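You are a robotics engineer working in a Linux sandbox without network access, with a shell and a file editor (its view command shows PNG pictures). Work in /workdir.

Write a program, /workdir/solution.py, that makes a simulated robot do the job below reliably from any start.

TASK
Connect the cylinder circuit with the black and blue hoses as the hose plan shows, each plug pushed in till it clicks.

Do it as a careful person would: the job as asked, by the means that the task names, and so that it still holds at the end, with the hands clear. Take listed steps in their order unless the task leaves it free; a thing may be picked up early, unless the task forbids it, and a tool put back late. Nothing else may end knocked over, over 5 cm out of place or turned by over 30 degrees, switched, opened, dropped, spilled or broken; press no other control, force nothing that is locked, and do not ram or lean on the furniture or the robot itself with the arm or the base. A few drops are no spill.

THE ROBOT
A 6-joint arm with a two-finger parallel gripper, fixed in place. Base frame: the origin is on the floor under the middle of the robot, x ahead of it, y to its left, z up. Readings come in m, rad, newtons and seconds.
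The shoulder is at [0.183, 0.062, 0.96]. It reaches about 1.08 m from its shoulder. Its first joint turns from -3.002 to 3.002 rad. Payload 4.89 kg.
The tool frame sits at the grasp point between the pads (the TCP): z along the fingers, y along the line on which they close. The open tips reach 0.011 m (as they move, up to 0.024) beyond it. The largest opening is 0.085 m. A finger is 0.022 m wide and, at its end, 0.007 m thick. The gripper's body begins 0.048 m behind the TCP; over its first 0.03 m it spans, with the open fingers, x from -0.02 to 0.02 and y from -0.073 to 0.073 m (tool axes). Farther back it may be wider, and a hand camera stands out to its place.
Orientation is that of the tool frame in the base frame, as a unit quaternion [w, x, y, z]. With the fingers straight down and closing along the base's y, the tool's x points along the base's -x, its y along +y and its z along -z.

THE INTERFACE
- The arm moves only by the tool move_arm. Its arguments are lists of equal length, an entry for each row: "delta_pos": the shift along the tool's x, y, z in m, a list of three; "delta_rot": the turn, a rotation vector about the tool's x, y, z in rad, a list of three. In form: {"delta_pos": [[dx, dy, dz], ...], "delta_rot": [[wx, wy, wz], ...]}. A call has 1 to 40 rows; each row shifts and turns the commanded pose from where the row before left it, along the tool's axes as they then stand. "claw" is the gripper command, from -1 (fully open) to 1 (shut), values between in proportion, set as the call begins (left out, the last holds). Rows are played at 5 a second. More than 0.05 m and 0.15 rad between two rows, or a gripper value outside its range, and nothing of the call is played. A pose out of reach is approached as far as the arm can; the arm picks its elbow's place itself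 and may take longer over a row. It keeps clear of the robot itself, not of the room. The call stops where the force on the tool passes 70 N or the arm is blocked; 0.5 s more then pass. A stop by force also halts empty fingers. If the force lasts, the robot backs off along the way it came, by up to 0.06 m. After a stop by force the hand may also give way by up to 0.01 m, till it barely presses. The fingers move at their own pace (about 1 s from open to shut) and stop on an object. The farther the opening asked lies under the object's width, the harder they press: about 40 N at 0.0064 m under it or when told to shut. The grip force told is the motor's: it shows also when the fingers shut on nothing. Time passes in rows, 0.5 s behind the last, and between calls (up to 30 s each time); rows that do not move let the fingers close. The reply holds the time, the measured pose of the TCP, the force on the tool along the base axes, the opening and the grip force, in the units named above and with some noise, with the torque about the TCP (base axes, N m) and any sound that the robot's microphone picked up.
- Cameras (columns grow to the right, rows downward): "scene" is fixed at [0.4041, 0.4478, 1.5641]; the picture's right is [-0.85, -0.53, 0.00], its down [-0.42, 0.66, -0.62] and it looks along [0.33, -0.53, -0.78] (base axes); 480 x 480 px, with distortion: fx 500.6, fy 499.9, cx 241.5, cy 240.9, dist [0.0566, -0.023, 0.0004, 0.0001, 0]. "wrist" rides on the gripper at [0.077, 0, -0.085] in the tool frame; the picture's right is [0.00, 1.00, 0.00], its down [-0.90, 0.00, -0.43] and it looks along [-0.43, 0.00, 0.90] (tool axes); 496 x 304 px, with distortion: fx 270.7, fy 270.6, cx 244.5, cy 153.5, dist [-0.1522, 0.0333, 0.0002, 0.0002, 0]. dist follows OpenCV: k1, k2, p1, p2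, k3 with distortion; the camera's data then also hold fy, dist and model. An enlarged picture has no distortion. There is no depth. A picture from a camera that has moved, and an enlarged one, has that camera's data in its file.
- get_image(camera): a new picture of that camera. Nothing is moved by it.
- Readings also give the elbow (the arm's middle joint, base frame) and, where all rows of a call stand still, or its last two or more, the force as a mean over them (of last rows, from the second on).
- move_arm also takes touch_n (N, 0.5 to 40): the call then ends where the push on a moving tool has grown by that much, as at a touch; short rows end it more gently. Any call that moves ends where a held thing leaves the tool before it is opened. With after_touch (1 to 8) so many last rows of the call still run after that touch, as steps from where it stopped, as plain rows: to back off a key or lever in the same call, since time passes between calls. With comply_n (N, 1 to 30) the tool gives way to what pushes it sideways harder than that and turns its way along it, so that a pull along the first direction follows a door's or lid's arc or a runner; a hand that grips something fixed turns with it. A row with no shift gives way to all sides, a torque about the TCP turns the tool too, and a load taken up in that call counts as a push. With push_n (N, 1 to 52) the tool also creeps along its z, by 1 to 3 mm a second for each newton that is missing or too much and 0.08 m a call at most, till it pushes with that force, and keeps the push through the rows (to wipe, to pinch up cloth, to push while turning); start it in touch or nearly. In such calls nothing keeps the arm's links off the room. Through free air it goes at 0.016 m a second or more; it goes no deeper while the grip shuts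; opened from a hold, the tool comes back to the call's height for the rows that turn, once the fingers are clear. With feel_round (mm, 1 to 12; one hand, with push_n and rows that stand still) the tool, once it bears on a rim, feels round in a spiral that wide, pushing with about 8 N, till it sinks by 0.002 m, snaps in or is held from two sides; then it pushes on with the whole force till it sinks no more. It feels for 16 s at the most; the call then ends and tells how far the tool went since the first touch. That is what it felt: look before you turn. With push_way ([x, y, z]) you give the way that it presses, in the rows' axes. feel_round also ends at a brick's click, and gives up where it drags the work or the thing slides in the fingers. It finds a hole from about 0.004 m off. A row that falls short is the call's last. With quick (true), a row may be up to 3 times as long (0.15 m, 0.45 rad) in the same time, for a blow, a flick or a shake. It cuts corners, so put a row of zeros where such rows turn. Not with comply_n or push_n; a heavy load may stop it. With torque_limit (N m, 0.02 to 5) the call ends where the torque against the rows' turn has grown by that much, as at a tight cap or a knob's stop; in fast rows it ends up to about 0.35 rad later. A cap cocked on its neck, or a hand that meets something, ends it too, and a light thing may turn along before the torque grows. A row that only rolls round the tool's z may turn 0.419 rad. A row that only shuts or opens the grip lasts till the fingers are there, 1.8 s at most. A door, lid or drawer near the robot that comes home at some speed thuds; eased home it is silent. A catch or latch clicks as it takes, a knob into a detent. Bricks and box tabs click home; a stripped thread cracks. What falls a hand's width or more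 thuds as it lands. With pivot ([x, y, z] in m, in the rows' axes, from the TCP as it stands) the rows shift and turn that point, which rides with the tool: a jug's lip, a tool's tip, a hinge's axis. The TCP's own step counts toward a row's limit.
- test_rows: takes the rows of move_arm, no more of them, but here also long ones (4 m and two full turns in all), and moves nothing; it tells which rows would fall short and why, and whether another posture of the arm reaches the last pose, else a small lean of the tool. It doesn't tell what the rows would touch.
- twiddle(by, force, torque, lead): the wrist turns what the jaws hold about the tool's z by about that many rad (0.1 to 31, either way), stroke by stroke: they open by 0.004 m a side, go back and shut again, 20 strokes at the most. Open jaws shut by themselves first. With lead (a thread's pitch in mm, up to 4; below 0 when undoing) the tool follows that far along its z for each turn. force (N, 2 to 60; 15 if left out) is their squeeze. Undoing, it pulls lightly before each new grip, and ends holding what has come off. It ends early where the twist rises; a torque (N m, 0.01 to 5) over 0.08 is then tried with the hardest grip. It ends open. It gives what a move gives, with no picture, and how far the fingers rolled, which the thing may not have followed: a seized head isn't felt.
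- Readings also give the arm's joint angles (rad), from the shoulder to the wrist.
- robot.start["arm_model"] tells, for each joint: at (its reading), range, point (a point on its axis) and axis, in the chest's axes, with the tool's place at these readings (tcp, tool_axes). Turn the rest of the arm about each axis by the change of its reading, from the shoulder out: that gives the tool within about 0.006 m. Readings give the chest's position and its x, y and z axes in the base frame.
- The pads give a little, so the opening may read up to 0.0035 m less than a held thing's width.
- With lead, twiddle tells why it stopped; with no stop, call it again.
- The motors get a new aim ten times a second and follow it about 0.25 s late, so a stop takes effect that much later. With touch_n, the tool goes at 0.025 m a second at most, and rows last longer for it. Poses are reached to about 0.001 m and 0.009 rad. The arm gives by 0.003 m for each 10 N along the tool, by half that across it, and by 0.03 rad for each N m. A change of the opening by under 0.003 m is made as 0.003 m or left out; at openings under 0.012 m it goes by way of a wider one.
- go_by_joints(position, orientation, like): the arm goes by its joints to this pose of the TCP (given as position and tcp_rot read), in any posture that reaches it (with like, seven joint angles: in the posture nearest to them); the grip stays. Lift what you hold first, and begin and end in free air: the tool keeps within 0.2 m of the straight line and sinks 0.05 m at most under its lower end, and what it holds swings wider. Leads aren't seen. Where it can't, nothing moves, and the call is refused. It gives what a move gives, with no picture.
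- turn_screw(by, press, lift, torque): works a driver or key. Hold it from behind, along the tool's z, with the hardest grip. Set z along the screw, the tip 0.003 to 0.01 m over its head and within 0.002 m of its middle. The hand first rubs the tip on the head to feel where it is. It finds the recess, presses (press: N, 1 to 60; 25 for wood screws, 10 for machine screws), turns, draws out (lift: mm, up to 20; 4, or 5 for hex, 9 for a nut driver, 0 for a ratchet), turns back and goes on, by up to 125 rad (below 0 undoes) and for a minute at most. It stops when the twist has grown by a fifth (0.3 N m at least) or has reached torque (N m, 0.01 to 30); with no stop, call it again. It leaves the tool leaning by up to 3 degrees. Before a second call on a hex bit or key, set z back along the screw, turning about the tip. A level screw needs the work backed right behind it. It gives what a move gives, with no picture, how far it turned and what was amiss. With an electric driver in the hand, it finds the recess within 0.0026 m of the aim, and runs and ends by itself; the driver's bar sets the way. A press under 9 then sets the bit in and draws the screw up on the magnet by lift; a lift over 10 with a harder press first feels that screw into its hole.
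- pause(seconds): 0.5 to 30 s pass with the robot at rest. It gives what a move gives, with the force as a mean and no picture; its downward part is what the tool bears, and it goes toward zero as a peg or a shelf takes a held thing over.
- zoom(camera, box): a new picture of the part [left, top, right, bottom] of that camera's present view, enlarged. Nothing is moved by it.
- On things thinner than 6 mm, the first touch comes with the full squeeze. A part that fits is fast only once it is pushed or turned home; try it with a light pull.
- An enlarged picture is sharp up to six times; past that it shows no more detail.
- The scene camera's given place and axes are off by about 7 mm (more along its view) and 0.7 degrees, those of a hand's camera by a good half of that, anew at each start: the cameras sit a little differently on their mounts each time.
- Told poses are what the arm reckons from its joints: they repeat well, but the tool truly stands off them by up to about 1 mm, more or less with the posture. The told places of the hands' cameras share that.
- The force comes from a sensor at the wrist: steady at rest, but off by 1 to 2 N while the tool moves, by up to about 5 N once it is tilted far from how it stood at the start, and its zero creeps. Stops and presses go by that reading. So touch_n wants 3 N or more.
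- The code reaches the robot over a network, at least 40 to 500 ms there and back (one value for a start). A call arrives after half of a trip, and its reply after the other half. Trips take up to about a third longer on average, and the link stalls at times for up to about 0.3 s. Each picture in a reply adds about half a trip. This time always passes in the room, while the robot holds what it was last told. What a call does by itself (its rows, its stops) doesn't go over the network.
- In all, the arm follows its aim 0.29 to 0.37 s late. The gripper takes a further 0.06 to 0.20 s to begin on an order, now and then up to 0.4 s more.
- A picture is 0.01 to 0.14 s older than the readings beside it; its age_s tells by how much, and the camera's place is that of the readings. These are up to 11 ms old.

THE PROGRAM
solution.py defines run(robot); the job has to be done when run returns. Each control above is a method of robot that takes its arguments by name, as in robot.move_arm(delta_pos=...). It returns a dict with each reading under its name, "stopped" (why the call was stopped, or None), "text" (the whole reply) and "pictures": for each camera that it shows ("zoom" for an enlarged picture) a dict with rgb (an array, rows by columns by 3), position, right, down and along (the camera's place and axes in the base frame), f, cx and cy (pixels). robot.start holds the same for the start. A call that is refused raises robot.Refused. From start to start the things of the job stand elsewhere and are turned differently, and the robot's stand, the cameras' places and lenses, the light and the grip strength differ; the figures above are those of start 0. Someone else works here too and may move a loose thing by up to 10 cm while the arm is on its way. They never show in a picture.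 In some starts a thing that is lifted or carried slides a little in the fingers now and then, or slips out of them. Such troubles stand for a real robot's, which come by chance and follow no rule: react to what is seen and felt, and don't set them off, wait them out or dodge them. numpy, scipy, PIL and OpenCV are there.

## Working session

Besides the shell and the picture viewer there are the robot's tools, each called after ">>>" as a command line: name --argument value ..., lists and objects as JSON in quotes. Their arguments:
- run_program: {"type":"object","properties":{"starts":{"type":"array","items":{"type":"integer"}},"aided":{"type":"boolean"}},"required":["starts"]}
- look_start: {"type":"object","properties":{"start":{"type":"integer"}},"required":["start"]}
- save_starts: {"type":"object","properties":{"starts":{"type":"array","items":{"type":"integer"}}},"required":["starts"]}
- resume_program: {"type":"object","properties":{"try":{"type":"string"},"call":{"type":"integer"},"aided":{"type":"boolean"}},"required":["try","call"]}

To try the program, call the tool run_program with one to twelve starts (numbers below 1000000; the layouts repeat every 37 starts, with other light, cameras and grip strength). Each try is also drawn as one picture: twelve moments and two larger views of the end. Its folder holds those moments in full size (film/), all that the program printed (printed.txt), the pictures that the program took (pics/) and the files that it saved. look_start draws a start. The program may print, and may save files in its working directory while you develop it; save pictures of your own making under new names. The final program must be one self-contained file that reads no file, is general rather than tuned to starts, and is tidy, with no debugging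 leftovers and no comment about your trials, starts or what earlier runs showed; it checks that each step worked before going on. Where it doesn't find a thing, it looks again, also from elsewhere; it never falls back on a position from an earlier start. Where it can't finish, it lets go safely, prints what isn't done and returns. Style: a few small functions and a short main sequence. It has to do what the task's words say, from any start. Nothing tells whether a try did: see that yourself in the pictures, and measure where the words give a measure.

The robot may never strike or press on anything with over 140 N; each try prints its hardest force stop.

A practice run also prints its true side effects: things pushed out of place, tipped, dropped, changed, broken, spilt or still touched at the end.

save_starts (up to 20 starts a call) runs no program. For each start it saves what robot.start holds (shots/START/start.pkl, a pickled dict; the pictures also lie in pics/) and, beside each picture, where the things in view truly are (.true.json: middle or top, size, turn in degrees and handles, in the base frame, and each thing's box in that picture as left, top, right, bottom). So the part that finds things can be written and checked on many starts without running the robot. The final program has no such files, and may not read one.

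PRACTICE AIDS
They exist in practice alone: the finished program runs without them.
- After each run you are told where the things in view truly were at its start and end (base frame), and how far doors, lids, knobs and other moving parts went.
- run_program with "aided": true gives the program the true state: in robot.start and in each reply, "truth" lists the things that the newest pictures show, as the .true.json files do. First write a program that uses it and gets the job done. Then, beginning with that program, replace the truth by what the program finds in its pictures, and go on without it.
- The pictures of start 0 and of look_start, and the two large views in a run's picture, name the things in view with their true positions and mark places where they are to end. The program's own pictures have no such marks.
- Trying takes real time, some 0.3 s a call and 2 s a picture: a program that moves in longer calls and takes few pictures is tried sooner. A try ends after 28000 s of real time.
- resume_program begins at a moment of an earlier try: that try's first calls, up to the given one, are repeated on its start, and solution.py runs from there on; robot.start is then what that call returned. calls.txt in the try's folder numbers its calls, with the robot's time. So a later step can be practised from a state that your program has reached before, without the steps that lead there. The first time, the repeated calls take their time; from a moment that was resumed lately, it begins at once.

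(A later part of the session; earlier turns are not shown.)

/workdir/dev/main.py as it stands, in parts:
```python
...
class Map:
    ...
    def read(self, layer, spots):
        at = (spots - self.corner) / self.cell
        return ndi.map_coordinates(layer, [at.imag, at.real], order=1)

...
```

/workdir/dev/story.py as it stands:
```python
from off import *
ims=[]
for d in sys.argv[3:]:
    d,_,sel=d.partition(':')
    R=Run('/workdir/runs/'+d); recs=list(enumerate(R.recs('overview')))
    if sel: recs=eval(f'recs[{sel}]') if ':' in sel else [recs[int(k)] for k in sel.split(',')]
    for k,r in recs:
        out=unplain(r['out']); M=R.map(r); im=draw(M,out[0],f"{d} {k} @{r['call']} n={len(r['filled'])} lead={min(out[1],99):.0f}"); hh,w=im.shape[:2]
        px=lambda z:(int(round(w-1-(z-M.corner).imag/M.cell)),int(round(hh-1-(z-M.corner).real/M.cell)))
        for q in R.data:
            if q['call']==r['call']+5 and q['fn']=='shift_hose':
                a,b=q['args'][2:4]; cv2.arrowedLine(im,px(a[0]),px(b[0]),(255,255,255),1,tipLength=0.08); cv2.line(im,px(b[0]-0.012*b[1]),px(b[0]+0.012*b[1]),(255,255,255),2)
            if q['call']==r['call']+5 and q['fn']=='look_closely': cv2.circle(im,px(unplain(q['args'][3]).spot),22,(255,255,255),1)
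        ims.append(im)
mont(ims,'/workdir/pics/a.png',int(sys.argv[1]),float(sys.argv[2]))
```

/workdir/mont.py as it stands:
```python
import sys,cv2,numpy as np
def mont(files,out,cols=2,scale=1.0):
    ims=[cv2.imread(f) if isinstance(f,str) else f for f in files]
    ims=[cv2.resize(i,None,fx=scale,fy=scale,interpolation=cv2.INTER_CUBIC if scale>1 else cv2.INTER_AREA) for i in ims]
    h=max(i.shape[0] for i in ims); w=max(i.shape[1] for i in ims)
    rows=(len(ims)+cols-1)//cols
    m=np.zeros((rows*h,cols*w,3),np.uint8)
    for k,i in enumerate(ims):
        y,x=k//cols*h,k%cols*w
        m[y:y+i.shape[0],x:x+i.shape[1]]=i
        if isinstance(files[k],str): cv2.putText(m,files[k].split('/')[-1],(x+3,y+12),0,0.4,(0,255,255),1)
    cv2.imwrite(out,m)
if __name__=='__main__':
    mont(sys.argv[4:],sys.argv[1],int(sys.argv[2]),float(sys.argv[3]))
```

View /workdir/pics/a.png

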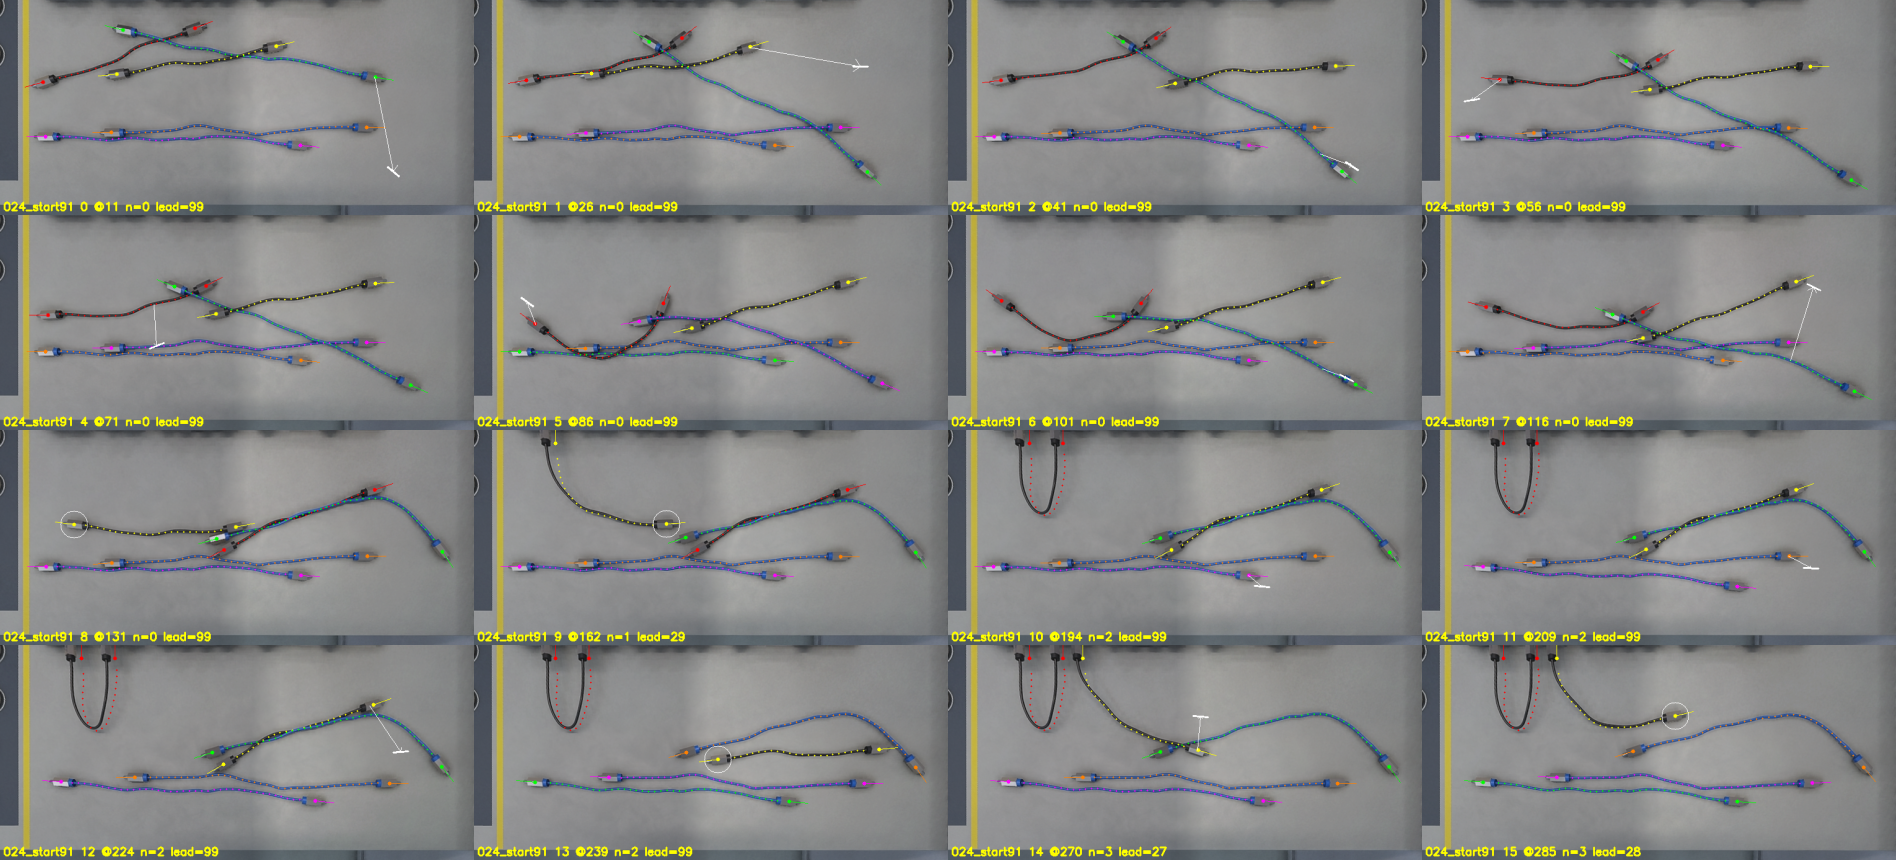

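>>> run_program --starts '[105,106,77,82,84,85,88,89,97,101,107,110]'

```text
start 105: the program ran to its end; ended at 1286 s after 552 calls; force stops 0; side effects: none; picture: runs/025_start105/film.png
truly, at the start (base frame, m): black hose middle [0.856, -0.01, 0.744]; black hose plug middle [0.841, 0.118, 0.746], turned 170.0 degrees; black hose plug middle [0.864, -0.139, 0.747], turned -100.0 degrees; black hose middle [0.847, -0.08, 0.744]; black hose plug middle [0.896, 0.038, 0.746], turned 153.0 degrees; black hose plug middle [0.778, -0.19, 0.747], turned -126.0 degrees; blue hose middle [0.781, -0.093, 0.743]; blue hose plug middle [0.749, 0.108, 0.747], turned -92.0 degrees; blue hose plug middle [0.809, -0.295, 0.746], turned 180.0 degrees; blue hose middle [0.749, -0.003, 0.743]; blue hose plug middle [0.769, 0.199, 0.746], turned -174.0 degrees; blue hose plug middle [0.724, -0.205, 0.746], turned 174.0 degrees; blue hose middle [0.766, -0.212, 0.743]; blue hose plug middle [0.788, -0.009, 0.747], turned -101.0 degrees; blue hose plug middle [0.76, -0.416, 0.746], turned 175.0 degrees; coil spring middle [0.683, 0.28, 0.748], turned 120.0 degrees
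truly, at the end (base frame, m): black hose middle [0.836, 0.097, 0.768]; black hose plug middle [0.908, 0.127, 0.778], turned 1.0 degrees; black hose plug middle [0.909, 0.074, 0.778], turned 171.0 degrees; black hose middle [0.836, 0.011, 0.771]; black hose plug middle [0.908, 0.042, 0.778], turned -94.0 degrees; black hose plug middle [0.908, -0.012, 0.778], turned -89.0 degrees; blue hose middle [0.804, -0.121, 0.759]; blue hose plug middle [0.909, -0.076, 0.778], turned 60.0 degrees; blue hose plug middle [0.908, -0.17, 0.778], turned 135.0 degrees; blue hose middle [0.812, 0.055, 0.758]; blue hose plug middle [0.909, 0.16, 0.778], turned -158.0 degrees; blue hose plug middle [0.909, -0.044, 0.778], turned -90.0 degrees; blue hose middle [0.806, -0.183, 0.76]; blue hose plug middle [0.908, -0.108, 0.778], turned -68.0 degrees; blue hose plug middle [0.908, -0.27, 0.778], turned -47.0 degrees
All five hoses are connected.

start 106: the program ran to its end; ended at 828 s after 425 calls; force stops 0; side effects: none; picture: runs/025_start106/film.png
truly, at the start (base frame, m): black hose middle [0.805, -0.163, 0.743]; black hose plug middle [0.772, -0.038, 0.746], turned -161.0 degrees; black hose plug middle [0.814, -0.291, 0.746], turned 175.0 degrees; black hose middle [0.87, -0.322, 0.743]; black hose plug middle [0.854, -0.194, 0.746], turned -174.0 degrees; black hose plug middle [0.889, -0.45, 0.746], turned -171.0 degrees; blue hose middle [0.886, -0.138, 0.743]; blue hose plug middle [0.848, 0.063, 0.746], turned 179.0 degrees; blue hose plug middle [0.923, -0.338, 0.746], turned -180.0 degrees; blue hose middle [0.727, -0.286, 0.743]; blue hose plug middle [0.724, -0.082, 0.746], turned 170.0 degrees; blue hose plug middle [0.753, -0.489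, 0.746], turned -177.0 degrees; blue hose middle [0.679, -0.136, 0.743]; blue hose plug middle [0.717, 0.065, 0.746], turned 163.0 degrees; blue hose plug middle [0.642, -0.337, 0.746], turned 163.0 degrees; coil spring middle [0.683, 0.18, 0.748], turned 120.0 degrees
truly, at the end (base frame, m): black hose middle [0.837, 0.007, 0.768]; black hose plug middle [0.909, 0.028, 0.778], turned -14.0 degrees; black hose plug middle [0.909, -0.026, 0.778], turned -89.0 degrees; black hose middle [0.837, -0.09, 0.769]; black hose plug middle [0.909, -0.058, 0.778], turned 0.0 degrees; black hose plug middle [0.909, -0.111, 0.778], turned -100.0 degrees; blue hose middle [0.812, -0.037, 0.758]; blue hose plug middle [0.909, 0.06, 0.778], turned -46.0 degrees; blue hose plug middle [0.909, -0.143, 0.778], turned -92.0 degrees; blue hose middle [0.803, -0.228, 0.759]; blue hose plug middle [0.909, -0.176, 0.778], turned 0.0 degrees; blue hose plug middle [0.909, -0.27, 0.778], turned -159.0 degrees; blue hose middle [0.806, -0.283, 0.76]; blue hose plug middle [0.909, -0.208, 0.778], turned 82.0 degrees; blue hose plug middle [0.908, -0.37, 0.777], turned -164.0 degrees
All five hoses are connected.

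start 77: the program ran to its end; ended at 828 s after 397 calls; force stops 0; side effects: none; picture: runs/025_start77/film.png
truly, at the start (base frame, m): black hose middle [0.782, -0.008, 0.743]; black hose plug middle [0.763, 0.12, 0.746], turned -174.0 degrees; black hose plug middle [0.802, -0.136, 0.746], turned -174.0 degrees; black hose middle [0.701, -0.206, 0.743]; black hose plug middle [0.688, -0.077, 0.746], turned -179.0 degrees; black hose plug middle [0.726, -0.333, 0.746], turned -168.0 degrees; blue hose middle [0.643, -0.187, 0.743]; blue hose plug middle [0.681, 0.015, 0.746], turned 161.0 degrees; blue hose plug middle [0.606, -0.388, 0.746], turned 162.0 degrees; blue hose middle [0.588, -0.054, 0.744]; blue hose plug middle [0.568, 0.15, 0.746], turned -176.0 degrees; blue hose plug middle [0.607, -0.257, 0.747], turned -93.0 degrees; blue hose middle [0.624, -0.065, 0.743]; blue hose plug middle [0.666, 0.134, 0.746], turned 167.0 degrees; blue hose plug middle [0.556, -0.256, 0.746], turned 156.0 degrees
truly, at the end (base frame, m): black hose middle [0.737, 0.051, 0.769]; black hose plug middle [0.809, 0.078, 0.778], turned 42.0 degrees; black hose plug middle [0.809, 0.024, 0.778], turned -83.0 degrees; black hose middle [0.737, -0.041, 0.769]; black hose plug middle [0.809, -0.008, 0.778], turned 18.0 degrees; black hose plug middle [0.809, -0.062, 0.778], turned -95.0 degrees; blue hose middle [0.712, 0.009, 0.758]; blue hose plug middle [0.808, 0.109, 0.778], turned 72.0 degrees; blue hose plug middle [0.809, -0.095, 0.778], turned -92.0 degrees; blue hose middle [0.703, -0.176, 0.759]; blue hose plug middle [0.808, -0.125, 0.778], turned -73.0 degrees; blue hose plug middle [0.809, -0.22, 0.778], turned -24.0 degrees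; blue hose middle [0.706, -0.233, 0.761]; blue hose plug middle [0.809, -0.158, 0.778], turned -73.0 degrees; blue hose plug middle [0.809, -0.319, 0.778], turned 84.0 degrees
All five hoses are connected.

start 82: the program ran to its end; ended at 989 s after 494 calls; force stops 0; side effects: none; picture: runs/025_start82/film.png
truly, at the start (base frame, m): black hose middle [0.869, -0.131, 0.744]; black hose plug middle [0.874, -0.003, 0.746], turned 143.0 degrees; black hose plug middle [0.895, -0.258, 0.747], turned -70.0 degrees; black hose middle [0.842, -0.247, 0.743]; black hose plug middle [0.896, -0.13, 0.746], turned 153.0 degrees; black hose plug middle [0.791, -0.366, 0.746], turned 160.0 degrees; blue hose middle [0.781, -0.267, 0.743]; blue hose plug middle [0.851, -0.077, 0.746], turned 172.0 degrees; blue hose plug middle [0.723, -0.462, 0.746], turned 175.0 degrees; blue hose middle [0.806, -0.102, 0.744]; blue hose plug middle [0.81, 0.102, 0.746], turned -178.0 degrees; blue hose plug middle [0.801, -0.306, 0.746], turned -153.0 degrees; blue hose middle [0.736, -0.087, 0.743]; blue hose plug middle [0.756, 0.117, 0.746], turned 170.0 degrees; blue hose plug middle [0.717, -0.291, 0.746], turned 169.0 degrees
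truly, at the end (base frame, m): black hose middle [0.837, -0.004, 0.77]; black hose plug middle [0.909, 0.028, 0.778], turned -92.0 degrees; black hose plug middle [0.908, -0.026, 0.778], turned -80.0 degrees; black hose middle [0.837, -0.094, 0.77]; black hose plug middle [0.909, -0.058, 0.778], turned 79.0 degrees; black hose plug middle [0.908, -0.113, 0.778], turned 75.0 degrees; blue hose middle [0.802, -0.219, 0.759]; blue hose plug middle [0.908, -0.177, 0.778], turned 55.0 degrees; blue hose plug middle [0.908, -0.27, 0.778], turned 121.0 degrees; blue hose middle [0.812, -0.046, 0.758]; blue hose plug middle [0.909, 0.06, 0.778], turned -35.0 degrees; blue hose plug middle [0.909, -0.144, 0.778], turned -82.0 degrees; blue hose middle [0.806, -0.287, 0.76]; blue hose plug middle [0.909, -0.209, 0.778], turned 71.0 degrees; blue hose plug middle [0.908, -0.371, 0.778], turned -89.0 degrees
All five hoses are connected.

start 84: the program ran to its end; ended at 925 s after 449 calls; force stops 0; side effects: none; picture: runs/025_start84/film.png
truly, at the start (base frame, m): black hose middle [0.681, -0.154, 0.743]; black hose plug middle [0.742, -0.039, 0.746], turned 156.0 degrees; black hose plug middle [0.604, -0.257, 0.747], turned -129.0 degrees; black hose middle [0.687, -0.247, 0.744]; black hose plug middle [0.654, -0.121, 0.747], turned -75.0 degrees; black hose plug middle [0.717, -0.373, 0.746], turned -172.0 degrees; blue hose middle [0.624, -0.237, 0.743]; blue hose plug middle [0.655, -0.035, 0.746], turned 169.0 degrees; blue hose plug middle [0.595, -0.44, 0.746], turned 167.0 degrees; blue hose middle [0.679, -0.083, 0.744]; blue hose plug middle [0.641, 0.118, 0.746], turned -172.0 degrees; blue hose plug middle [0.704, -0.286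, 0.746], turned -172.0 degrees; blue hose middle [0.559, -0.166, 0.743]; blue hose plug middle [0.552, 0.039, 0.746], turned 177.0 degrees; blue hose plug middle [0.565, -0.371, 0.746], turned 177.0 degrees
truly, at the end (base frame, m): black hose middle [0.736, -0.082, 0.77]; black hose plug middle [0.809, -0.058, 0.778], turned 69.0 degrees; black hose plug middle [0.808, -0.112, 0.778], turned -143.0 degrees; black hose middle [0.737, -0.005, 0.77]; black hose plug middle [0.809, 0.028, 0.778], turned 62.0 degrees; black hose plug middle [0.809, -0.026, 0.778], turned 141.0 degrees; blue hose middle [0.706, -0.283, 0.761]; blue hose plug middle [0.809, -0.208, 0.778], turned 19.0 degrees; blue hose plug middle [0.808, -0.37, 0.778], turned -71.0 degrees; blue hose middle [0.712, -0.046, 0.758]; blue hose plug middle [0.809, 0.06, 0.778], turned -12.0 degrees; blue hose plug middle [0.809, -0.144, 0.778], turned 126.0 degrees; blue hose middle [0.703, -0.217, 0.759]; blue hose plug middle [0.809, -0.176, 0.778], turned -6.0 degrees; blue hose plug middle [0.809, -0.27, 0.778], turned -141.0 degrees
All five hoses are connected.

start 85: the program ran to its end; ended at 1070 s after 530 calls; force stops 0; side effects: none; picture: runs/025_start85/film.png
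truly, at the start (base frame, m): black hose middle [0.713, -0.119, 0.745]; black hose plug middle [0.692, 0.009, 0.746], turned 7.0 degrees; black hose plug middle [0.726, -0.248, 0.746], turned -173.0 degrees; black hose middle [0.596, -0.16, 0.744]; black hose plug middle [0.644, -0.04, 0.746], turned 167.0 degrees; black hose plug middle [0.563, -0.284, 0.746], turned -176.0 degrees; blue hose middle [0.706, -0.139, 0.744]; blue hose plug middle [0.701, 0.063, 0.746], turned -169.0 degrees; blue hose plug middle [0.738, -0.336, 0.746], turned -150.0 degrees; blue hose middle [0.599, -0.199, 0.743]; blue hose plug middle [0.605, 0.003, 0.746], turned 160.0 degrees; blue hose plug middle [0.638, -0.399, 0.746], turned -169.0 degrees; blue hose middle [0.55, -0.282, 0.743]; blue hose plug middle [0.496, -0.084, 0.746], turned -173.0 degrees; blue hose plug middle [0.607, -0.479, 0.746], turned -172.0 degrees; coil spring middle [0.533, 0.18, 0.748], turned 120.0 degrees
truly, at the end (base frame, m): black hose middle [0.686, 0.002, 0.77]; black hose plug middle [0.759, 0.028, 0.778], turned -90.0 degrees; black hose plug middle [0.759, -0.026, 0.778], turned -91.0 degrees; black hose middle [0.687, -0.088, 0.769]; black hose plug middle [0.758, -0.058, 0.778], turned -111.0 degrees; black hose plug middle [0.758, -0.112, 0.778], turned -25.0 degrees; blue hose middle [0.654, -0.239, 0.757]; blue hose plug middle [0.758, -0.176, 0.778], turned -85.0 degrees; blue hose plug middle [0.758, -0.27, 0.778], turned 169.0 degrees; blue hose middle [0.662, -0.047, 0.758]; blue hose plug middle [0.758, 0.06, 0.778], turned -50.0 degrees; blue hose plug middle [0.758, -0.144, 0.778], turned -169.0 degrees; blue hose middle [0.661, -0.267, 0.761]; blue hose plug middle [0.758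, -0.208, 0.778], turned -85.0 degrees; blue hose plug middle [0.758, -0.371, 0.778], turned -84.0 degrees
All five hoses are connected.

start 88: the program ran to its end; ended at 800 s after 393 calls; force stops 0; side effects: none; picture: runs/025_start88/film.png
truly, at the start (base frame, m): black hose middle [0.758, -0.023, 0.743]; black hose plug middle [0.804, 0.098, 0.746], turned 158.0 degrees; black hose plug middle [0.711, -0.144, 0.747], turned -112.0 degrees; black hose middle [0.775, -0.137, 0.744]; black hose plug middle [0.744, -0.011, 0.747], turned -75.0 degrees; black hose plug middle [0.803, -0.263, 0.746], turned -165.0 degrees; blue hose middle [0.665, -0.203, 0.743]; blue hose plug middle [0.675, 0.002, 0.746], turned -175.0 degrees; blue hose plug middle [0.651, -0.407, 0.746], turned -176.0 degrees; blue hose middle [0.698, -0.014, 0.743]; blue hose plug middle [0.637, 0.181, 0.746], turned -169.0 degrees; blue hose plug middle [0.76, -0.209, 0.746], turned -171.0 degrees; blue hose middle [0.634, -0.155, 0.744]; blue hose plug middle [0.582, 0.042, 0.746], turned -161.0 degrees; blue hose plug middle [0.689, -0.352, 0.746], turned -156.0 degrees; coil spring middle [0.633, 0.23, 0.748], turned 120.0 degrees
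truly, at the end (base frame, m): black hose middle [0.787, 0.054, 0.769]; black hose plug middle [0.858, 0.078, 0.778], turned -13.0 degrees; black hose plug middle [0.859, 0.024, 0.778], turned -153.0 degrees; black hose middle [0.787, -0.04, 0.768]; black hose plug middle [0.859, -0.008, 0.778], turned -4.0 degrees; black hose plug middle [0.859, -0.062, 0.778], turned -135.0 degrees; blue hose middle [0.756, -0.233, 0.761]; blue hose plug middle [0.858, -0.157, 0.778], turned -93.0 degrees; blue hose plug middle [0.858, -0.32, 0.778], turned -69.0 degrees; blue hose middle [0.762, 0.005, 0.758]; blue hose plug middle [0.858, 0.11, 0.778], turned -76.0 degrees; blue hose plug middle [0.858, -0.094, 0.778], turned 104.0 degrees; blue hose middle [0.752, -0.168, 0.759]; blue hose plug middle [0.858, -0.126, 0.778], turned 89.0 degrees; blue hose plug middle [0.859, -0.22, 0.778], turned -161.0 degrees
All five hoses are connected.

start 89: the program ran to its end; ended at 834 s after 410 calls; force stops 0; side effects: none; picture: runs/025_start89/film.png
truly, at the start (base frame, m): black hose middle [0.793, -0.146, 0.745]; black hose plug middle [0.786, -0.017, 0.746], turned -157.0 degrees; black hose plug middle [0.791, -0.276, 0.746], turned -179.0 degrees; black hose middle [0.793, -0.132, 0.744]; black hose plug middle [0.726, -0.021, 0.746], turned -149.0 degrees; black hose plug middle [0.85, -0.248, 0.747], turned -68.0 degrees; blue hose middle [0.813, -0.208, 0.743]; blue hose plug middle [0.835, -0.004, 0.746], turned 179.0 degrees; blue hose plug middle [0.788, -0.411, 0.746], turned 176.0 degrees; blue hose middle [0.652, -0.177, 0.743]; blue hose plug middle [0.648, 0.028, 0.746], turned 176.0 degrees; blue hose plug middle [0.655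, -0.382, 0.746], turned 175.0 degrees; blue hose middle [0.63, -0.063, 0.743]; blue hose plug middle [0.642, 0.141, 0.746], turned 172.0 degrees; blue hose plug middle [0.619, -0.267, 0.746], turned 172.0 degrees
truly, at the end (base frame, m): black hose middle [0.786, 0.054, 0.77]; black hose plug middle [0.859, 0.078, 0.778], turned 37.0 degrees; black hose plug middle [0.858, 0.024, 0.778], turned 36.0 degrees; black hose middle [0.787, -0.04, 0.769]; black hose plug middle [0.859, -0.008, 0.778], turned 94.0 degrees; black hose plug middle [0.859, -0.062, 0.778], turned -90.0 degrees; blue hose middle [0.756, -0.233, 0.76]; blue hose plug middle [0.858, -0.158, 0.778], turned -171.0 degrees; blue hose plug middle [0.859, -0.319, 0.778], turned -83.0 degrees; blue hose middle [0.752, -0.179, 0.758]; blue hose plug middle [0.858, -0.126, 0.778], turned 3.0 degrees; blue hose plug middle [0.858, -0.22, 0.777], turned 98.0 degrees; blue hose middle [0.762, 0.013, 0.758]; blue hose plug middle [0.859, 0.11, 0.778], turned -76.0 degrees; blue hose plug middle [0.858, -0.094, 0.778], turned -68.0 degrees
All five hoses are connected.

start 97: the program ran to its end; ended at 908 s after 432 calls; force stops 0; side effects: none; picture: runs/025_start97/film.png
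truly, at the start (base frame, m): black hose middle [0.72, -0.013, 0.743]; black hose plug middle [0.697, 0.114, 0.746], turned -171.0 degrees; black hose plug middle [0.738, -0.141, 0.746], turned -176.0 degrees; black hose middle [0.817, -0.334, 0.743]; black hose plug middle [0.806, -0.205, 0.746], turned -177.0 degrees; black hose plug middle [0.828, -0.463, 0.746], turned -177.0 degrees; blue hose middle [0.739, -0.202, 0.743]; blue hose plug middle [0.793, -0.005, 0.746], turned 165.0 degrees; blue hose plug middle [0.685, -0.399, 0.746], turned 167.0 degrees; blue hose middle [0.676, -0.255, 0.743]; blue hose plug middle [0.677, -0.05, 0.746], turned 171.0 degrees; blue hose plug middle [0.675, -0.46, 0.746], turned 174.0 degrees; blue hose middle [0.577, -0.177, 0.743]; blue hose plug middle [0.562, 0.027, 0.746], turned 179.0 degrees; blue hose plug middle [0.592, -0.381, 0.746], turned 179.0 degrees
truly, at the end (base frame, m): black hose middle [0.736, 0.054, 0.769]; black hose plug middle [0.808, 0.078, 0.778], turned -100.0 degrees; black hose plug middle [0.808, 0.024, 0.778], turned -136.0 degrees; black hose middle [0.737, -0.042, 0.769]; black hose plug middle [0.809, -0.008, 0.778], turned 61.0 degrees; black hose plug middle [0.809, -0.062, 0.778], turned -124.0 degrees; blue hose middle [0.704, -0.159, 0.76]; blue hose plug middle [0.809, -0.126, 0.778], turned -71.0 degrees; blue hose plug middle [0.809, -0.221, 0.778], turned -88.0 degrees; blue hose middle [0.712, 0.004, 0.758]; blue hose plug middle [0.809, 0.11, 0.778], turned -88.0 degrees; blue hose plug middle [0.809, -0.094, 0.778], turned -108.0 degrees; blue hose middle [0.706, -0.235, 0.759]; blue hose plug middle [0.808, -0.159, 0.778], turned -80.0 degrees; blue hose plug middle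 [0.809, -0.32, 0.778], turned 151.0 degrees
All five hoses are connected.

start 101: the program ran to its end; ended at 793 s after 404 calls; force stops 0; side effects: none; picture: runs/025_start101/film.png
truly, at the start (base frame, m): black hose middle [0.854, -0.166, 0.744]; black hose plug middle [0.842, -0.037, 0.746], turned -178.0 degrees; black hose plug middle [0.871, -0.295, 0.747], turned -80.0 degrees; black hose middle [0.862, -0.261, 0.743]; black hose plug middle [0.884, -0.134, 0.746], turned 175.0 degrees; black hose plug middle [0.838, -0.389, 0.746], turned 172.0 degrees; blue hose middle [0.761, -0.305, 0.743]; blue hose plug middle [0.795, -0.103, 0.746], turned 165.0 degrees; blue hose plug middle [0.727, -0.507, 0.746], turned 165.0 degrees; blue hose middle [0.752, -0.133, 0.743]; blue hose plug middle [0.775, 0.07, 0.746], turned 168.0 degrees; blue hose plug middle [0.728, -0.337, 0.746], turned 168.0 degrees; blue hose middle [0.676, -0.178, 0.743]; blue hose plug middle [0.718, 0.022, 0.746], turned 163.0 degrees; blue hose plug middle [0.634, -0.378, 0.746], turned 163.0 degrees; coil spring middle [0.683, 0.21, 0.748], turned 50.0 degrees
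truly, at the end (base frame, m): black hose middle [0.836, -0.049, 0.769]; black hose plug middle [0.909, -0.022, 0.778], turned 1.0 degrees; black hose plug middle [0.908, -0.076, 0.778], turned -90.0 degrees; black hose middle [0.837, -0.143, 0.77]; black hose plug middle [0.909, -0.108, 0.778], turned 19.0 degrees; black hose plug middle [0.908, -0.163, 0.778], turned -5.0 degrees; blue hose middle [0.802, -0.267, 0.759]; blue hose plug middle [0.908, -0.226, 0.778], turned 42.0 degrees; blue hose plug middle [0.908, -0.32, 0.778], turned -109.0 degrees; blue hose middle [0.806, -0.343, 0.76]; blue hose plug middle [0.908, -0.258, 0.778], turned 44.0 degrees; blue hose plug middle [0.908, -0.42, 0.778], turned -54.0 degrees; blue hose middle [0.812, -0.088, 0.758]; blue hose plug middle [0.909, 0.01, 0.778], turned -26.0 degrees; blue hose plug middle [0.909, -0.194, 0.778], turned -114.0 degrees
All five hoses are connected.

start 107: the program ran to its end; ended at 996 s after 475 calls; force stops 0; side effects: none; picture: runs/025_start107/film.png
truly, at the start (base frame, m): black hose middle [0.796, -0.1, 0.743]; black hose plug middle [0.77, 0.027, 0.746], turned -172.0 degrees; black hose plug middle [0.824, -0.227, 0.747], turned -78.0 degrees; black hose middle [0.787, -0.237, 0.744]; black hose plug middle [0.759, -0.111, 0.746], turned -177.0 degrees; black hose plug middle [0.839, -0.355, 0.746], turned -44.0 degrees; blue hose middle [0.745, -0.058, 0.743]; blue hose plug middle [0.747, 0.147, 0.746], turned 175.0 degrees; blue hose plug middle [0.744, -0.262, 0.746], turned 174.0 degrees; blue hose middle [0.826, -0.181, 0.743]; blue hose plug middle [0.873, 0.017, 0.746], turned 166.0 degrees; blue hose plug middle [0.781, -0.38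, 0.746], turned 175.0 degrees; blue hose middle [0.661, -0.185, 0.743]; blue hose plug middle [0.65, 0.02, 0.746], turned 178.0 degrees; blue hose plug middle [0.671, -0.389, 0.746], turned 178.0 degrees; coil spring middle [0.683, 0.23, 0.748], turned 120.0 degrees
truly, at the end (base frame, m): black hose middle [0.837, 0.052, 0.765]; black hose plug middle [0.909, 0.078, 0.778], turned -18.0 degrees; black hose plug middle [0.908, 0.024, 0.777], turned -152.0 degrees; black hose middle [0.837, -0.04, 0.77]; black hose plug middle [0.909, -0.008, 0.778], turned 23.0 degrees; black hose plug middle [0.909, -0.062, 0.778], turned -87.0 degrees; blue hose middle [0.812, 0.013, 0.758]; blue hose plug middle [0.909, 0.11, 0.778], turned -45.0 degrees; blue hose plug middle [0.909, -0.094, 0.778], turned -76.0 degrees; blue hose middle [0.803, -0.176, 0.758]; blue hose plug middle [0.908, -0.126, 0.778], turned 159.0 degrees; blue hose plug middle [0.908, -0.22, 0.778], turned -175.0 degrees; blue hose middle [0.806, -0.233, 0.761]; blue hose plug middle [0.909, -0.158, 0.777], turned -25.0 degrees; blue hose plug middle [0.908, -0.319, 0.778], turned -89.0 degrees
All five hoses are connected.

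start 110: the program ran to its end; ended at 1050 s after 463 calls; force stops 0; side effects: none; picture: runs/025_start110/film.png
truly, at the start (base frame, m): black hose middle [0.732, -0.126, 0.744]; black hose plug middle [0.701, 0.001, 0.746], turned -168.0 degrees; black hose plug middle [0.766, -0.251, 0.746], turned -146.0 degrees; black hose middle [0.74, -0.169, 0.743]; black hose plug middle [0.788, -0.049, 0.746], turned 159.0 degrees; black hose plug middle [0.689, -0.288, 0.746], turned 30.0 degrees; blue hose middle [0.659, -0.21, 0.743]; blue hose plug middle [0.636, -0.007, 0.746], turned -174.0 degrees; blue hose plug middle [0.682, -0.413, 0.746], turned -174.0 degrees; blue hose middle [0.623, -0.29, 0.744]; blue hose plug middle [0.594, -0.088, 0.746], turned -172.0 degrees; blue hose plug middle [0.656, -0.492, 0.747], turned -80.0 degrees; blue hose middle [0.655, -0.304, 0.744]; blue hose plug middle [0.678, -0.101, 0.746], turned -177.0 degrees; blue hose plug middle [0.612, -0.503, 0.746], turned 171.0 degrees
truly, at the end (base frame, m): black hose middle [0.737, 0.001, 0.768]; black hose plug middle [0.809, 0.028, 0.778], turned 65.0 degrees; black hose plug middle [0.809, -0.026, 0.778], turned -131.0 degrees; black hose middle [0.737, -0.086, 0.766]; black hose plug middle [0.809, -0.058, 0.778], turned -89.0 degrees; black hose plug middle [0.808, -0.113, 0.778], turned -86.0 degrees; blue hose middle [0.703, -0.218, 0.759]; blue hose plug middle [0.808, -0.176, 0.778], turned -96.0 degrees; blue hose plug middle [0.809, -0.27, 0.778], turned 141.0 degrees; blue hose middle [0.712, -0.046, 0.758]; blue hose plug middle [0.809, 0.06, 0.778], turned -27.0 degrees; blue hose plug middle [0.809, -0.144, 0.778], turned -175.0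 degrees; blue hose middle [0.707, -0.281, 0.76]; blue hose plug middle [0.808, -0.208, 0.778], turned 157.0 degrees; blue hose plug middle [0.808, -0.37, 0.778], turned -166.0 degrees
All five hoses are connected.
```

```bash
cd /workdir/dev; python3 brief.py 025_start{105,106,77,82,84,85,88,89,97,101,107,110} | grep -v "SHIFT$"; grep -l "leant\|hardest press" ../runs/025*/log.txt; grep -c "thud" ../runs/02[45]*/log.txt | grep -v ":0"; grep -c "left the tool" ../runs/02[45]*/log.txt | grep -v ":0"
```

```text
== 025_start105 Rail(0.9188+0.1588j,0.7395,-0.0012)
14 @335 lead=20.6 [A] notfree cov1 blu1(3cm) T20(none) RAKE
22 @485 lead=27.4 B c3.9 L2.05 pick MISS 14(0,1) g28
24 @545 PLAY {0.4,-0.0,-0.2,-0.0,-0.2,-0.0,-0.0,-0.0,0.8,-0.0}
   clean: 10 t=1285.9
== 025_start106 Rail(0.9179+0.0600j,0.7391,0.0026)
16 @418 PLAY {-0.0,-0.2,-0.0,-0.0,0.4,-0.2,0.2,-0.2,-0.0,0.8}
   clean: 10 t=827.9
== 025_start77 Rail(0.8182+0.1105j,0.7394,0.0004)
14 @390 PLAY {-0.2,-0.0,0.2,-0.0,-0.2,-0.0,0.2,-0.0,-0.4,-0.2}
   clean: 10 t=827.5
== 025_start82 Rail(0.9186+0.0593j,0.7400,-0.0010)
2 @41 P2 c1.4 L1.44 pick ok 22(0,0) g39
5 @103 lead=24.2 [start 1] notfree cov0 blu62(8cm) blu5(3cm) T61(3cm) SHIFT gap 0.0019 rise 0.0001
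14 @286 [P1] free cov0 blu5(3cm) P1 c2.2 L2.00 pick ok 18(-1,2) g36
21 @487 PLAY {0.4,0.4,0.2,0.2,-0.4,-0.2,0.6,0.4,0.4,1.0}
   clean: 8 t=989.4
== 025_start84 Rail(0.8190+0.0600j,0.7406,0.0007)
5 @118 [start 2] free cov1 blu247(16cm) T104(31cm) SHIFT [STOP carry:  in row 5: the force on the tool ch]
18 @442 PLAY {-0.0,0.2,-0.2,-0.0,0.4,0.2,0.2,-0.0,-0.2,0.2}
   clean: 10 t=925.4
== 025_start85 Rail(0.7693+0.0579j,0.7391,-0.0049)
14 @320 [valve 4] free cov1 blu12(6cm) T3(3cm) valve 4 c1.8 L1.93 pick ok 17(4,2) g38
21 @459 [valve 2] free cov1 T3(9cm) valve 2 c3.8 L1.99 pick ok 17(2,3) g38
23 @523 PLAY {0.2,-0.2,-0.2,0.2,-0.0,0.4,0.2,-0.4,0.2,-0.8}
   clean: 8 t=1070.0
== 025_start88 Rail(0.8689+0.1094j,0.7390,-0.0014)
14 @386 PLAY {0.6,-0.2,-0.0,0.2,0.2,0.2,0.2,-0.4,0.2,-0.0}
   clean: 10 t=799.5
== 025_start89 Rail(0.8689+0.1094j,0.7383,-0.0012)
15 @403 PLAY {0.2,-0.0,-0.2,0.2,-0.2,-0.2,0.6,-0.2,0.6,-0.4}
   clean: 10 t=833.5
== 025_start97 Rail(0.8185+0.1098j,0.7387,0.0014)
3 @88 [start 2] notfree cov0 blu-2(4cm) T20(none) RAKE
9 @208 [P1] free cov0 blu11(3cm) P1 c2.5 L1.97 pick ok 17(-1,3) g45
17 @425 PLAY {0.4,1.0,0.2,0.2,0.4,0.2,0.4,0.6,-0.0,0.8}
   clean: 9 t=907.5
== 025_start101 Rail(0.9191+0.0096j,0.7389,-0.0013)
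15 @397 PLAY {0.4,0.4,0.2,0.6,-0.2,0.2,0.4,0.6,0.2,-0.0}
   clean: 10 t=792.5
== 025_start107 Rail(0.9205+0.1101j,0.7411,-0.0033)
20 @468 PLAY {-0.2,0.6,-0.2,0.4,-0.2,-0.0,-0.0,0.6,0.2,-0.4}
   clean: 10 t=995.8
== 025_start110 Rail(0.8189+0.0599j,0.7385,-0.0012)
10 @225 [P1] free cov0 blu-2(5cm) blu4(4cm) P1 c2.1 L2.07 pick ok 19(2,1) g34
19 @456 PLAY {-0.4,-0.2,-0.4,-0.2,-1.0,0.6,-0.6,-0.6,-0.2,0.2}
   clean: 9 t=1049.8
```

```bash
cd /workdir/dev; python3 story.py 4 0.62 025_start105:10:24 025_start85:14:20; awk '/> overview @485/,/> overview @5[01]/' ../runs/025_start105/log.txt | grep -v "Hose(" | cut -c1-170 | sed -n 1,60p
```

```text
> overview @485 . Rail(0.9188+0.1588j,0.7395,-0.0012) . 0
    #486 t=1138.0 p=[0.701, -0.1418, 1.1713] F=[-0.71, 0.17, 0.47] gap=0.0852 g=0.0 
< overview [27.4722] cpu 2.9
< move_hose False
> look_closely @490 . Rail(0.9188+0.1588j,0.7395,-0.0012) blue End(-213.8-416.0j,-49deg,2.09,None) 0
    #491 t=1146.3 p=[0.6876, -0.2382, 0.8431] F=[0.13, -0.3, 0.2] gap=0.0852 g=0.0 
< look_closely End(-213.9-414.6j,-43deg,2.05,None)
> pick @492 . Rail(0.9188+0.1588j,0.7395,-0.0012) End(-213.9-414.6j,-43deg,2.05,None) 0
> touch_down @492 . Rail(0.9188+0.1588j,0.7395,-0.0012) -0.2342-0.3955j 0.7285-0.6850j 0 0.0210
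    #493 t=1148.5 p=[0.6842, -0.2363, 0.8235] F=[0.23, -0.2, 0.11] gap=0.0208 g=0.1 
    #494 t=1152.1 p=[0.6842, -0.2359, 0.7696] F=[-0.2, -0.66, 0.33] gap=0.0208 g=0.0 
    #495 t=1154.6 p=[0.6846, -0.2361, 0.7642] F=[0.0, -0.2, 0.4] gap=0.0208 g=0.1 stopped in row 8: the force on the tool changed by as much as was asked; the commanded p
    #496 t=1156.2 p=[0.6847, -0.2362, 0.7642] F=[0.05, -0.17, 0.48] gap=0.0208 g=0.1 
< touch_down 0.0007
    #497 t=1157.6 p=[0.6848, -0.2361, 0.7643] F=[0.17, -0.07, 0.68] gap=0.0128 g=0.0 
    #498 t=1159.9 p=[0.6892, -0.2403, 0.7642] F=[-0.49, 0.2, 1.05] gap=0.0128 g=0.0 
    #499 t=1161.5 p=[0.6893, -0.2413, 0.7644] F=[-0.23, 0.11, 0.83] gap=0.012 g=27.3 
< pick 0.0007
> carry @499 . [ 0.8633 -0.2711  0.7965] -0.0012 0.8244 6
    #500 t=1165.3 p=[0.6894, -0.2413, 0.8245] F=[-0.21, 0.07, -0.9] gap=0.012 g=27.6 
    #501 t=1173.7 p=[0.8626, -0.271, 0.8248] F=[-0.27, -0.31, -0.06] gap=0.012 g=28.0 
    #502 t=1176.3 p=[0.8637, -0.2711, 0.7967] F=[-0.68, -0.15, -0.46] gap=0.012 g=27.4 
< carry True
    #503 t=1178.1 p=[0.8712, -0.271, 0.7969] F=[-0.54, -0.32, 0.4] gap=0.012 g=27.8 
> push @503 . Rail(0.9188+0.1588j,0.7395,-0.0012) [ 0.8833 -0.2711  0.7965] 32
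    #504 t=1179.7 p=[0.8728, -0.2715, 0.7971] F=[-0.48, -0.21, 0.14] gap=0.012 g=27.8 
    #505 t=1181.3 p=[0.8732, -0.2715, 0.7971] F=[-3.97, 0.24, 1.02] gap=0.012 g=27.7 
    #506 t=1182.9 p=[0.8732, -0.2715, 0.797] F=[-7.76, 0.16, 1.34] gap=0.012 g=27.9 
    #507 t=1184.5 p=[0.8733, -0.2719, 0.7965] F=[-14.48, 0.36, 1.27] gap=0.012 g=27.2 
    #508 t=1186.3 p=[0.8732, -0.2714, 0.7967] F=[-3.45, -0.41, -0.58] gap=0.012 g=27.9 
< push False
    #509 t=1188.5 p=[0.8635, -0.2709, 0.7962] F=[0.18, -0.23, 0.39] gap=0.012 g=27.7 
> lay_down @509 . [ 0.6893 -0.2413  0.7674] -0.7558 0.8244 6
> carry @509 . [ 0.6893 -0.2413  0.7674] -0.7558 0.8244 6
    #510 t=1191.1 p=[0.8635, -0.2709, 0.8247] F=[-0.05, -0.68, -0.85] gap=0.012 g=27.5 
    #511 t=1199.6 p=[0.689, -0.2413, 0.8247] F=[-0.08, 0.04, -0.19] gap=0.012 g=27.6 
    #512 t=1203.3 p=[0.6894, -0.2413, 0.7676] F=[-0.16, -0.12, 0.23] gap=0.012 g=27.7 
< carry True
< lay_down None
> let_go @512 .
    #513 t=1204.7 p=[0.6894, -0.2413, 0.7677] F=[-0.01, 0.3, 0.41] gap=0.0216 g=0.0 
    #514 t=1206.9 p=[0.6892, -0.242, 0.8473] F=[-0.4, -0.41, -0.22] gap=0.0216 g=0.0 
< let_go None
< plug_in False
> overview @514 . Rail(0.9188+0.1588j,0.7395,-0.0012) . 1
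```

View /workdir/pics/a.png

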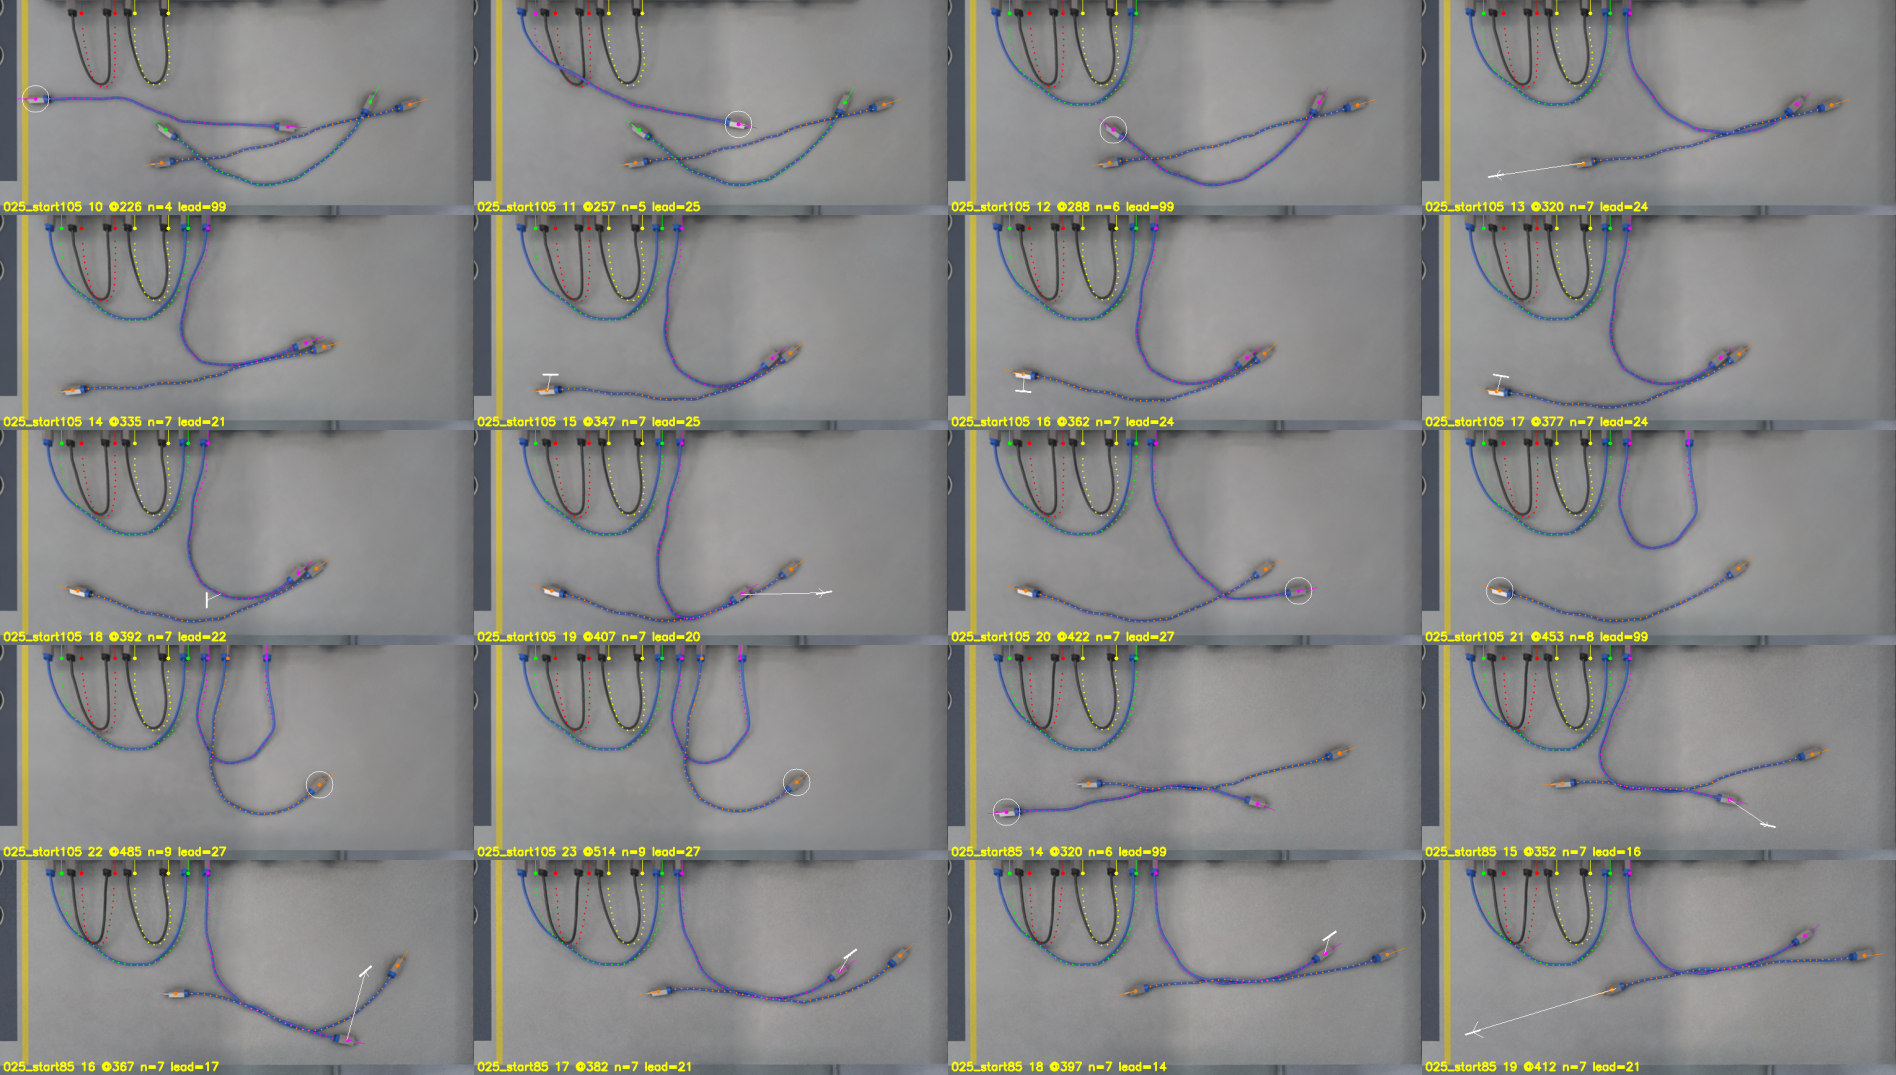

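```bash
cd /workdir/dev; python3 - <<'E'
from off import *
ims=[]
for d in ('025_start85','025_start105','025_start107','025_start110'):
    im=cv2.imread(f'/workdir/runs/{d}/film.png'); print(im.shape)
    f=sorted(glob.glob(f'/workdir/runs/{d}/film/*'))[-1]
    e=cv2.imread(f); h,w=e.shape[:2]
    ims.append(cv2.resize(e[150:360,170:450],None,fx=3,fy=3,interpolation=cv2.INTER_CUBIC))
mont(ims,'/workdir/pics/a.png',2,0.9)
E
```

```text
(1000, 1280, 3)
(1000, 1280, 3)
(1000, 1280, 3)
(1000, 1280, 3)
```

View /workdir/runs/025_start85/film.png

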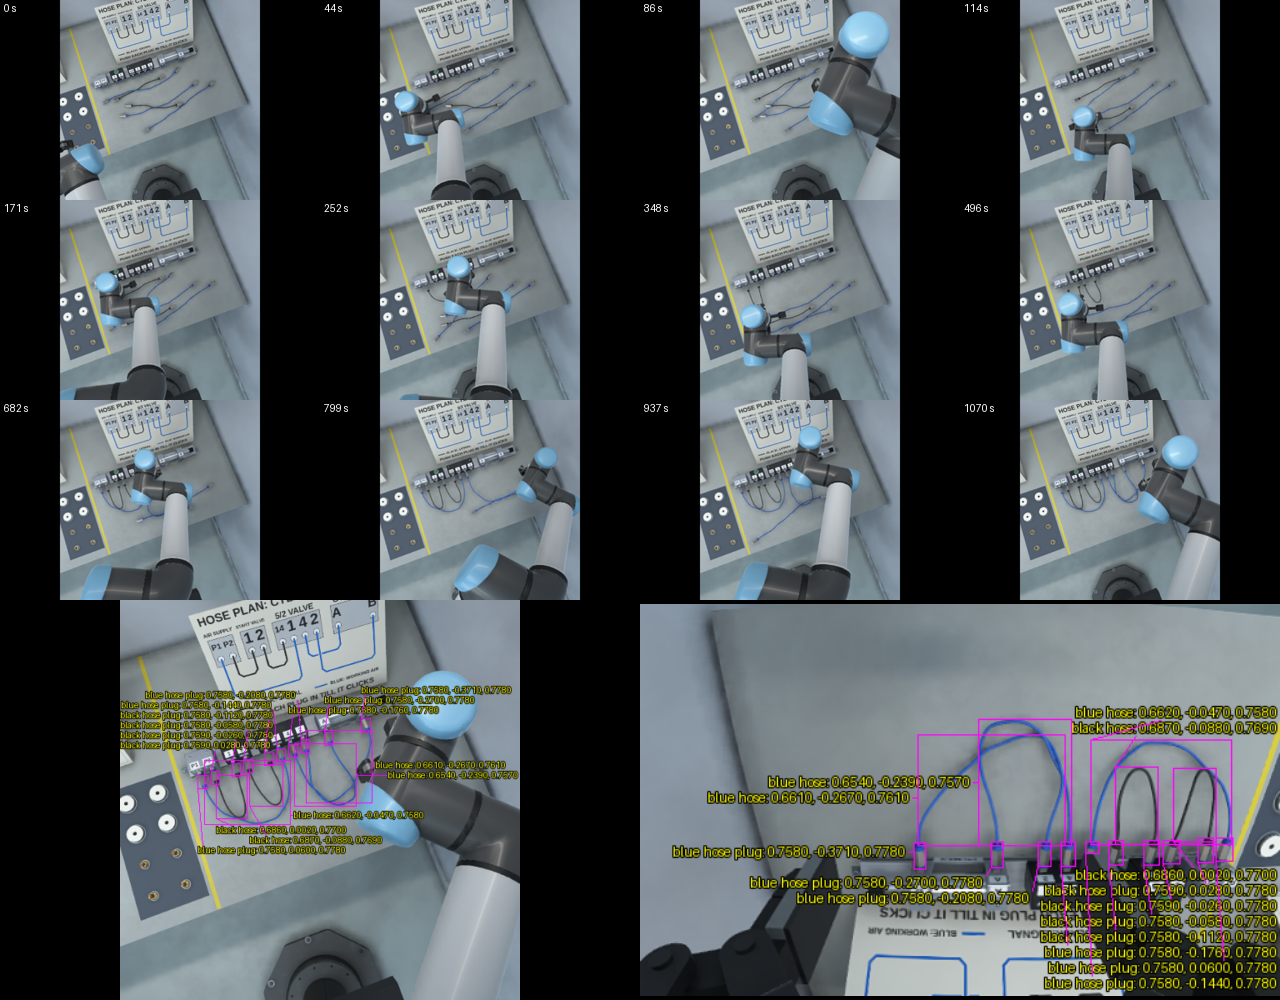

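```bash
cd /workdir; cp dev/main.py solution.py; python3 -m py_compile solution.py && grep -n "truth\|open(\|pickle\|print(" solution.py; python3 - <<'E'
import ast,re
src=open('/workdir/solution.py').read(); t=ast.parse(src)
names=[n.name for n in ast.walk(t) if isinstance(n,(ast.FunctionDef,ast.ClassDef))]+[x.id for n in t.body if isinstance(n,ast.Assign) for x in ast.walk(n.targets[0]) if isinstance(x,ast.Name)]
print('unused:',[n for n in names if len(re.findall(r'\b'+n+r'\b',src))<2])
print('longest:',sorted(((n.end_lineno-n.lineno+1,n.name) for n in ast.walk(t) if isinstance(n,ast.FunctionDef)),reverse=True)[:6])
E
```

```text
900:        print("Not done: no seated plug in " + ", ".join(missing) if missing else "All five hoses are connected.")
902:        print("Not done: the robot refused a call:", refusal)
unused: []
longest: [(29, 'trace'), (22, 'random_pull'), (19, 'fit_rail'), (18, 'find_rail'), (17, 'trouble'), (17, 'plug_in')]
```

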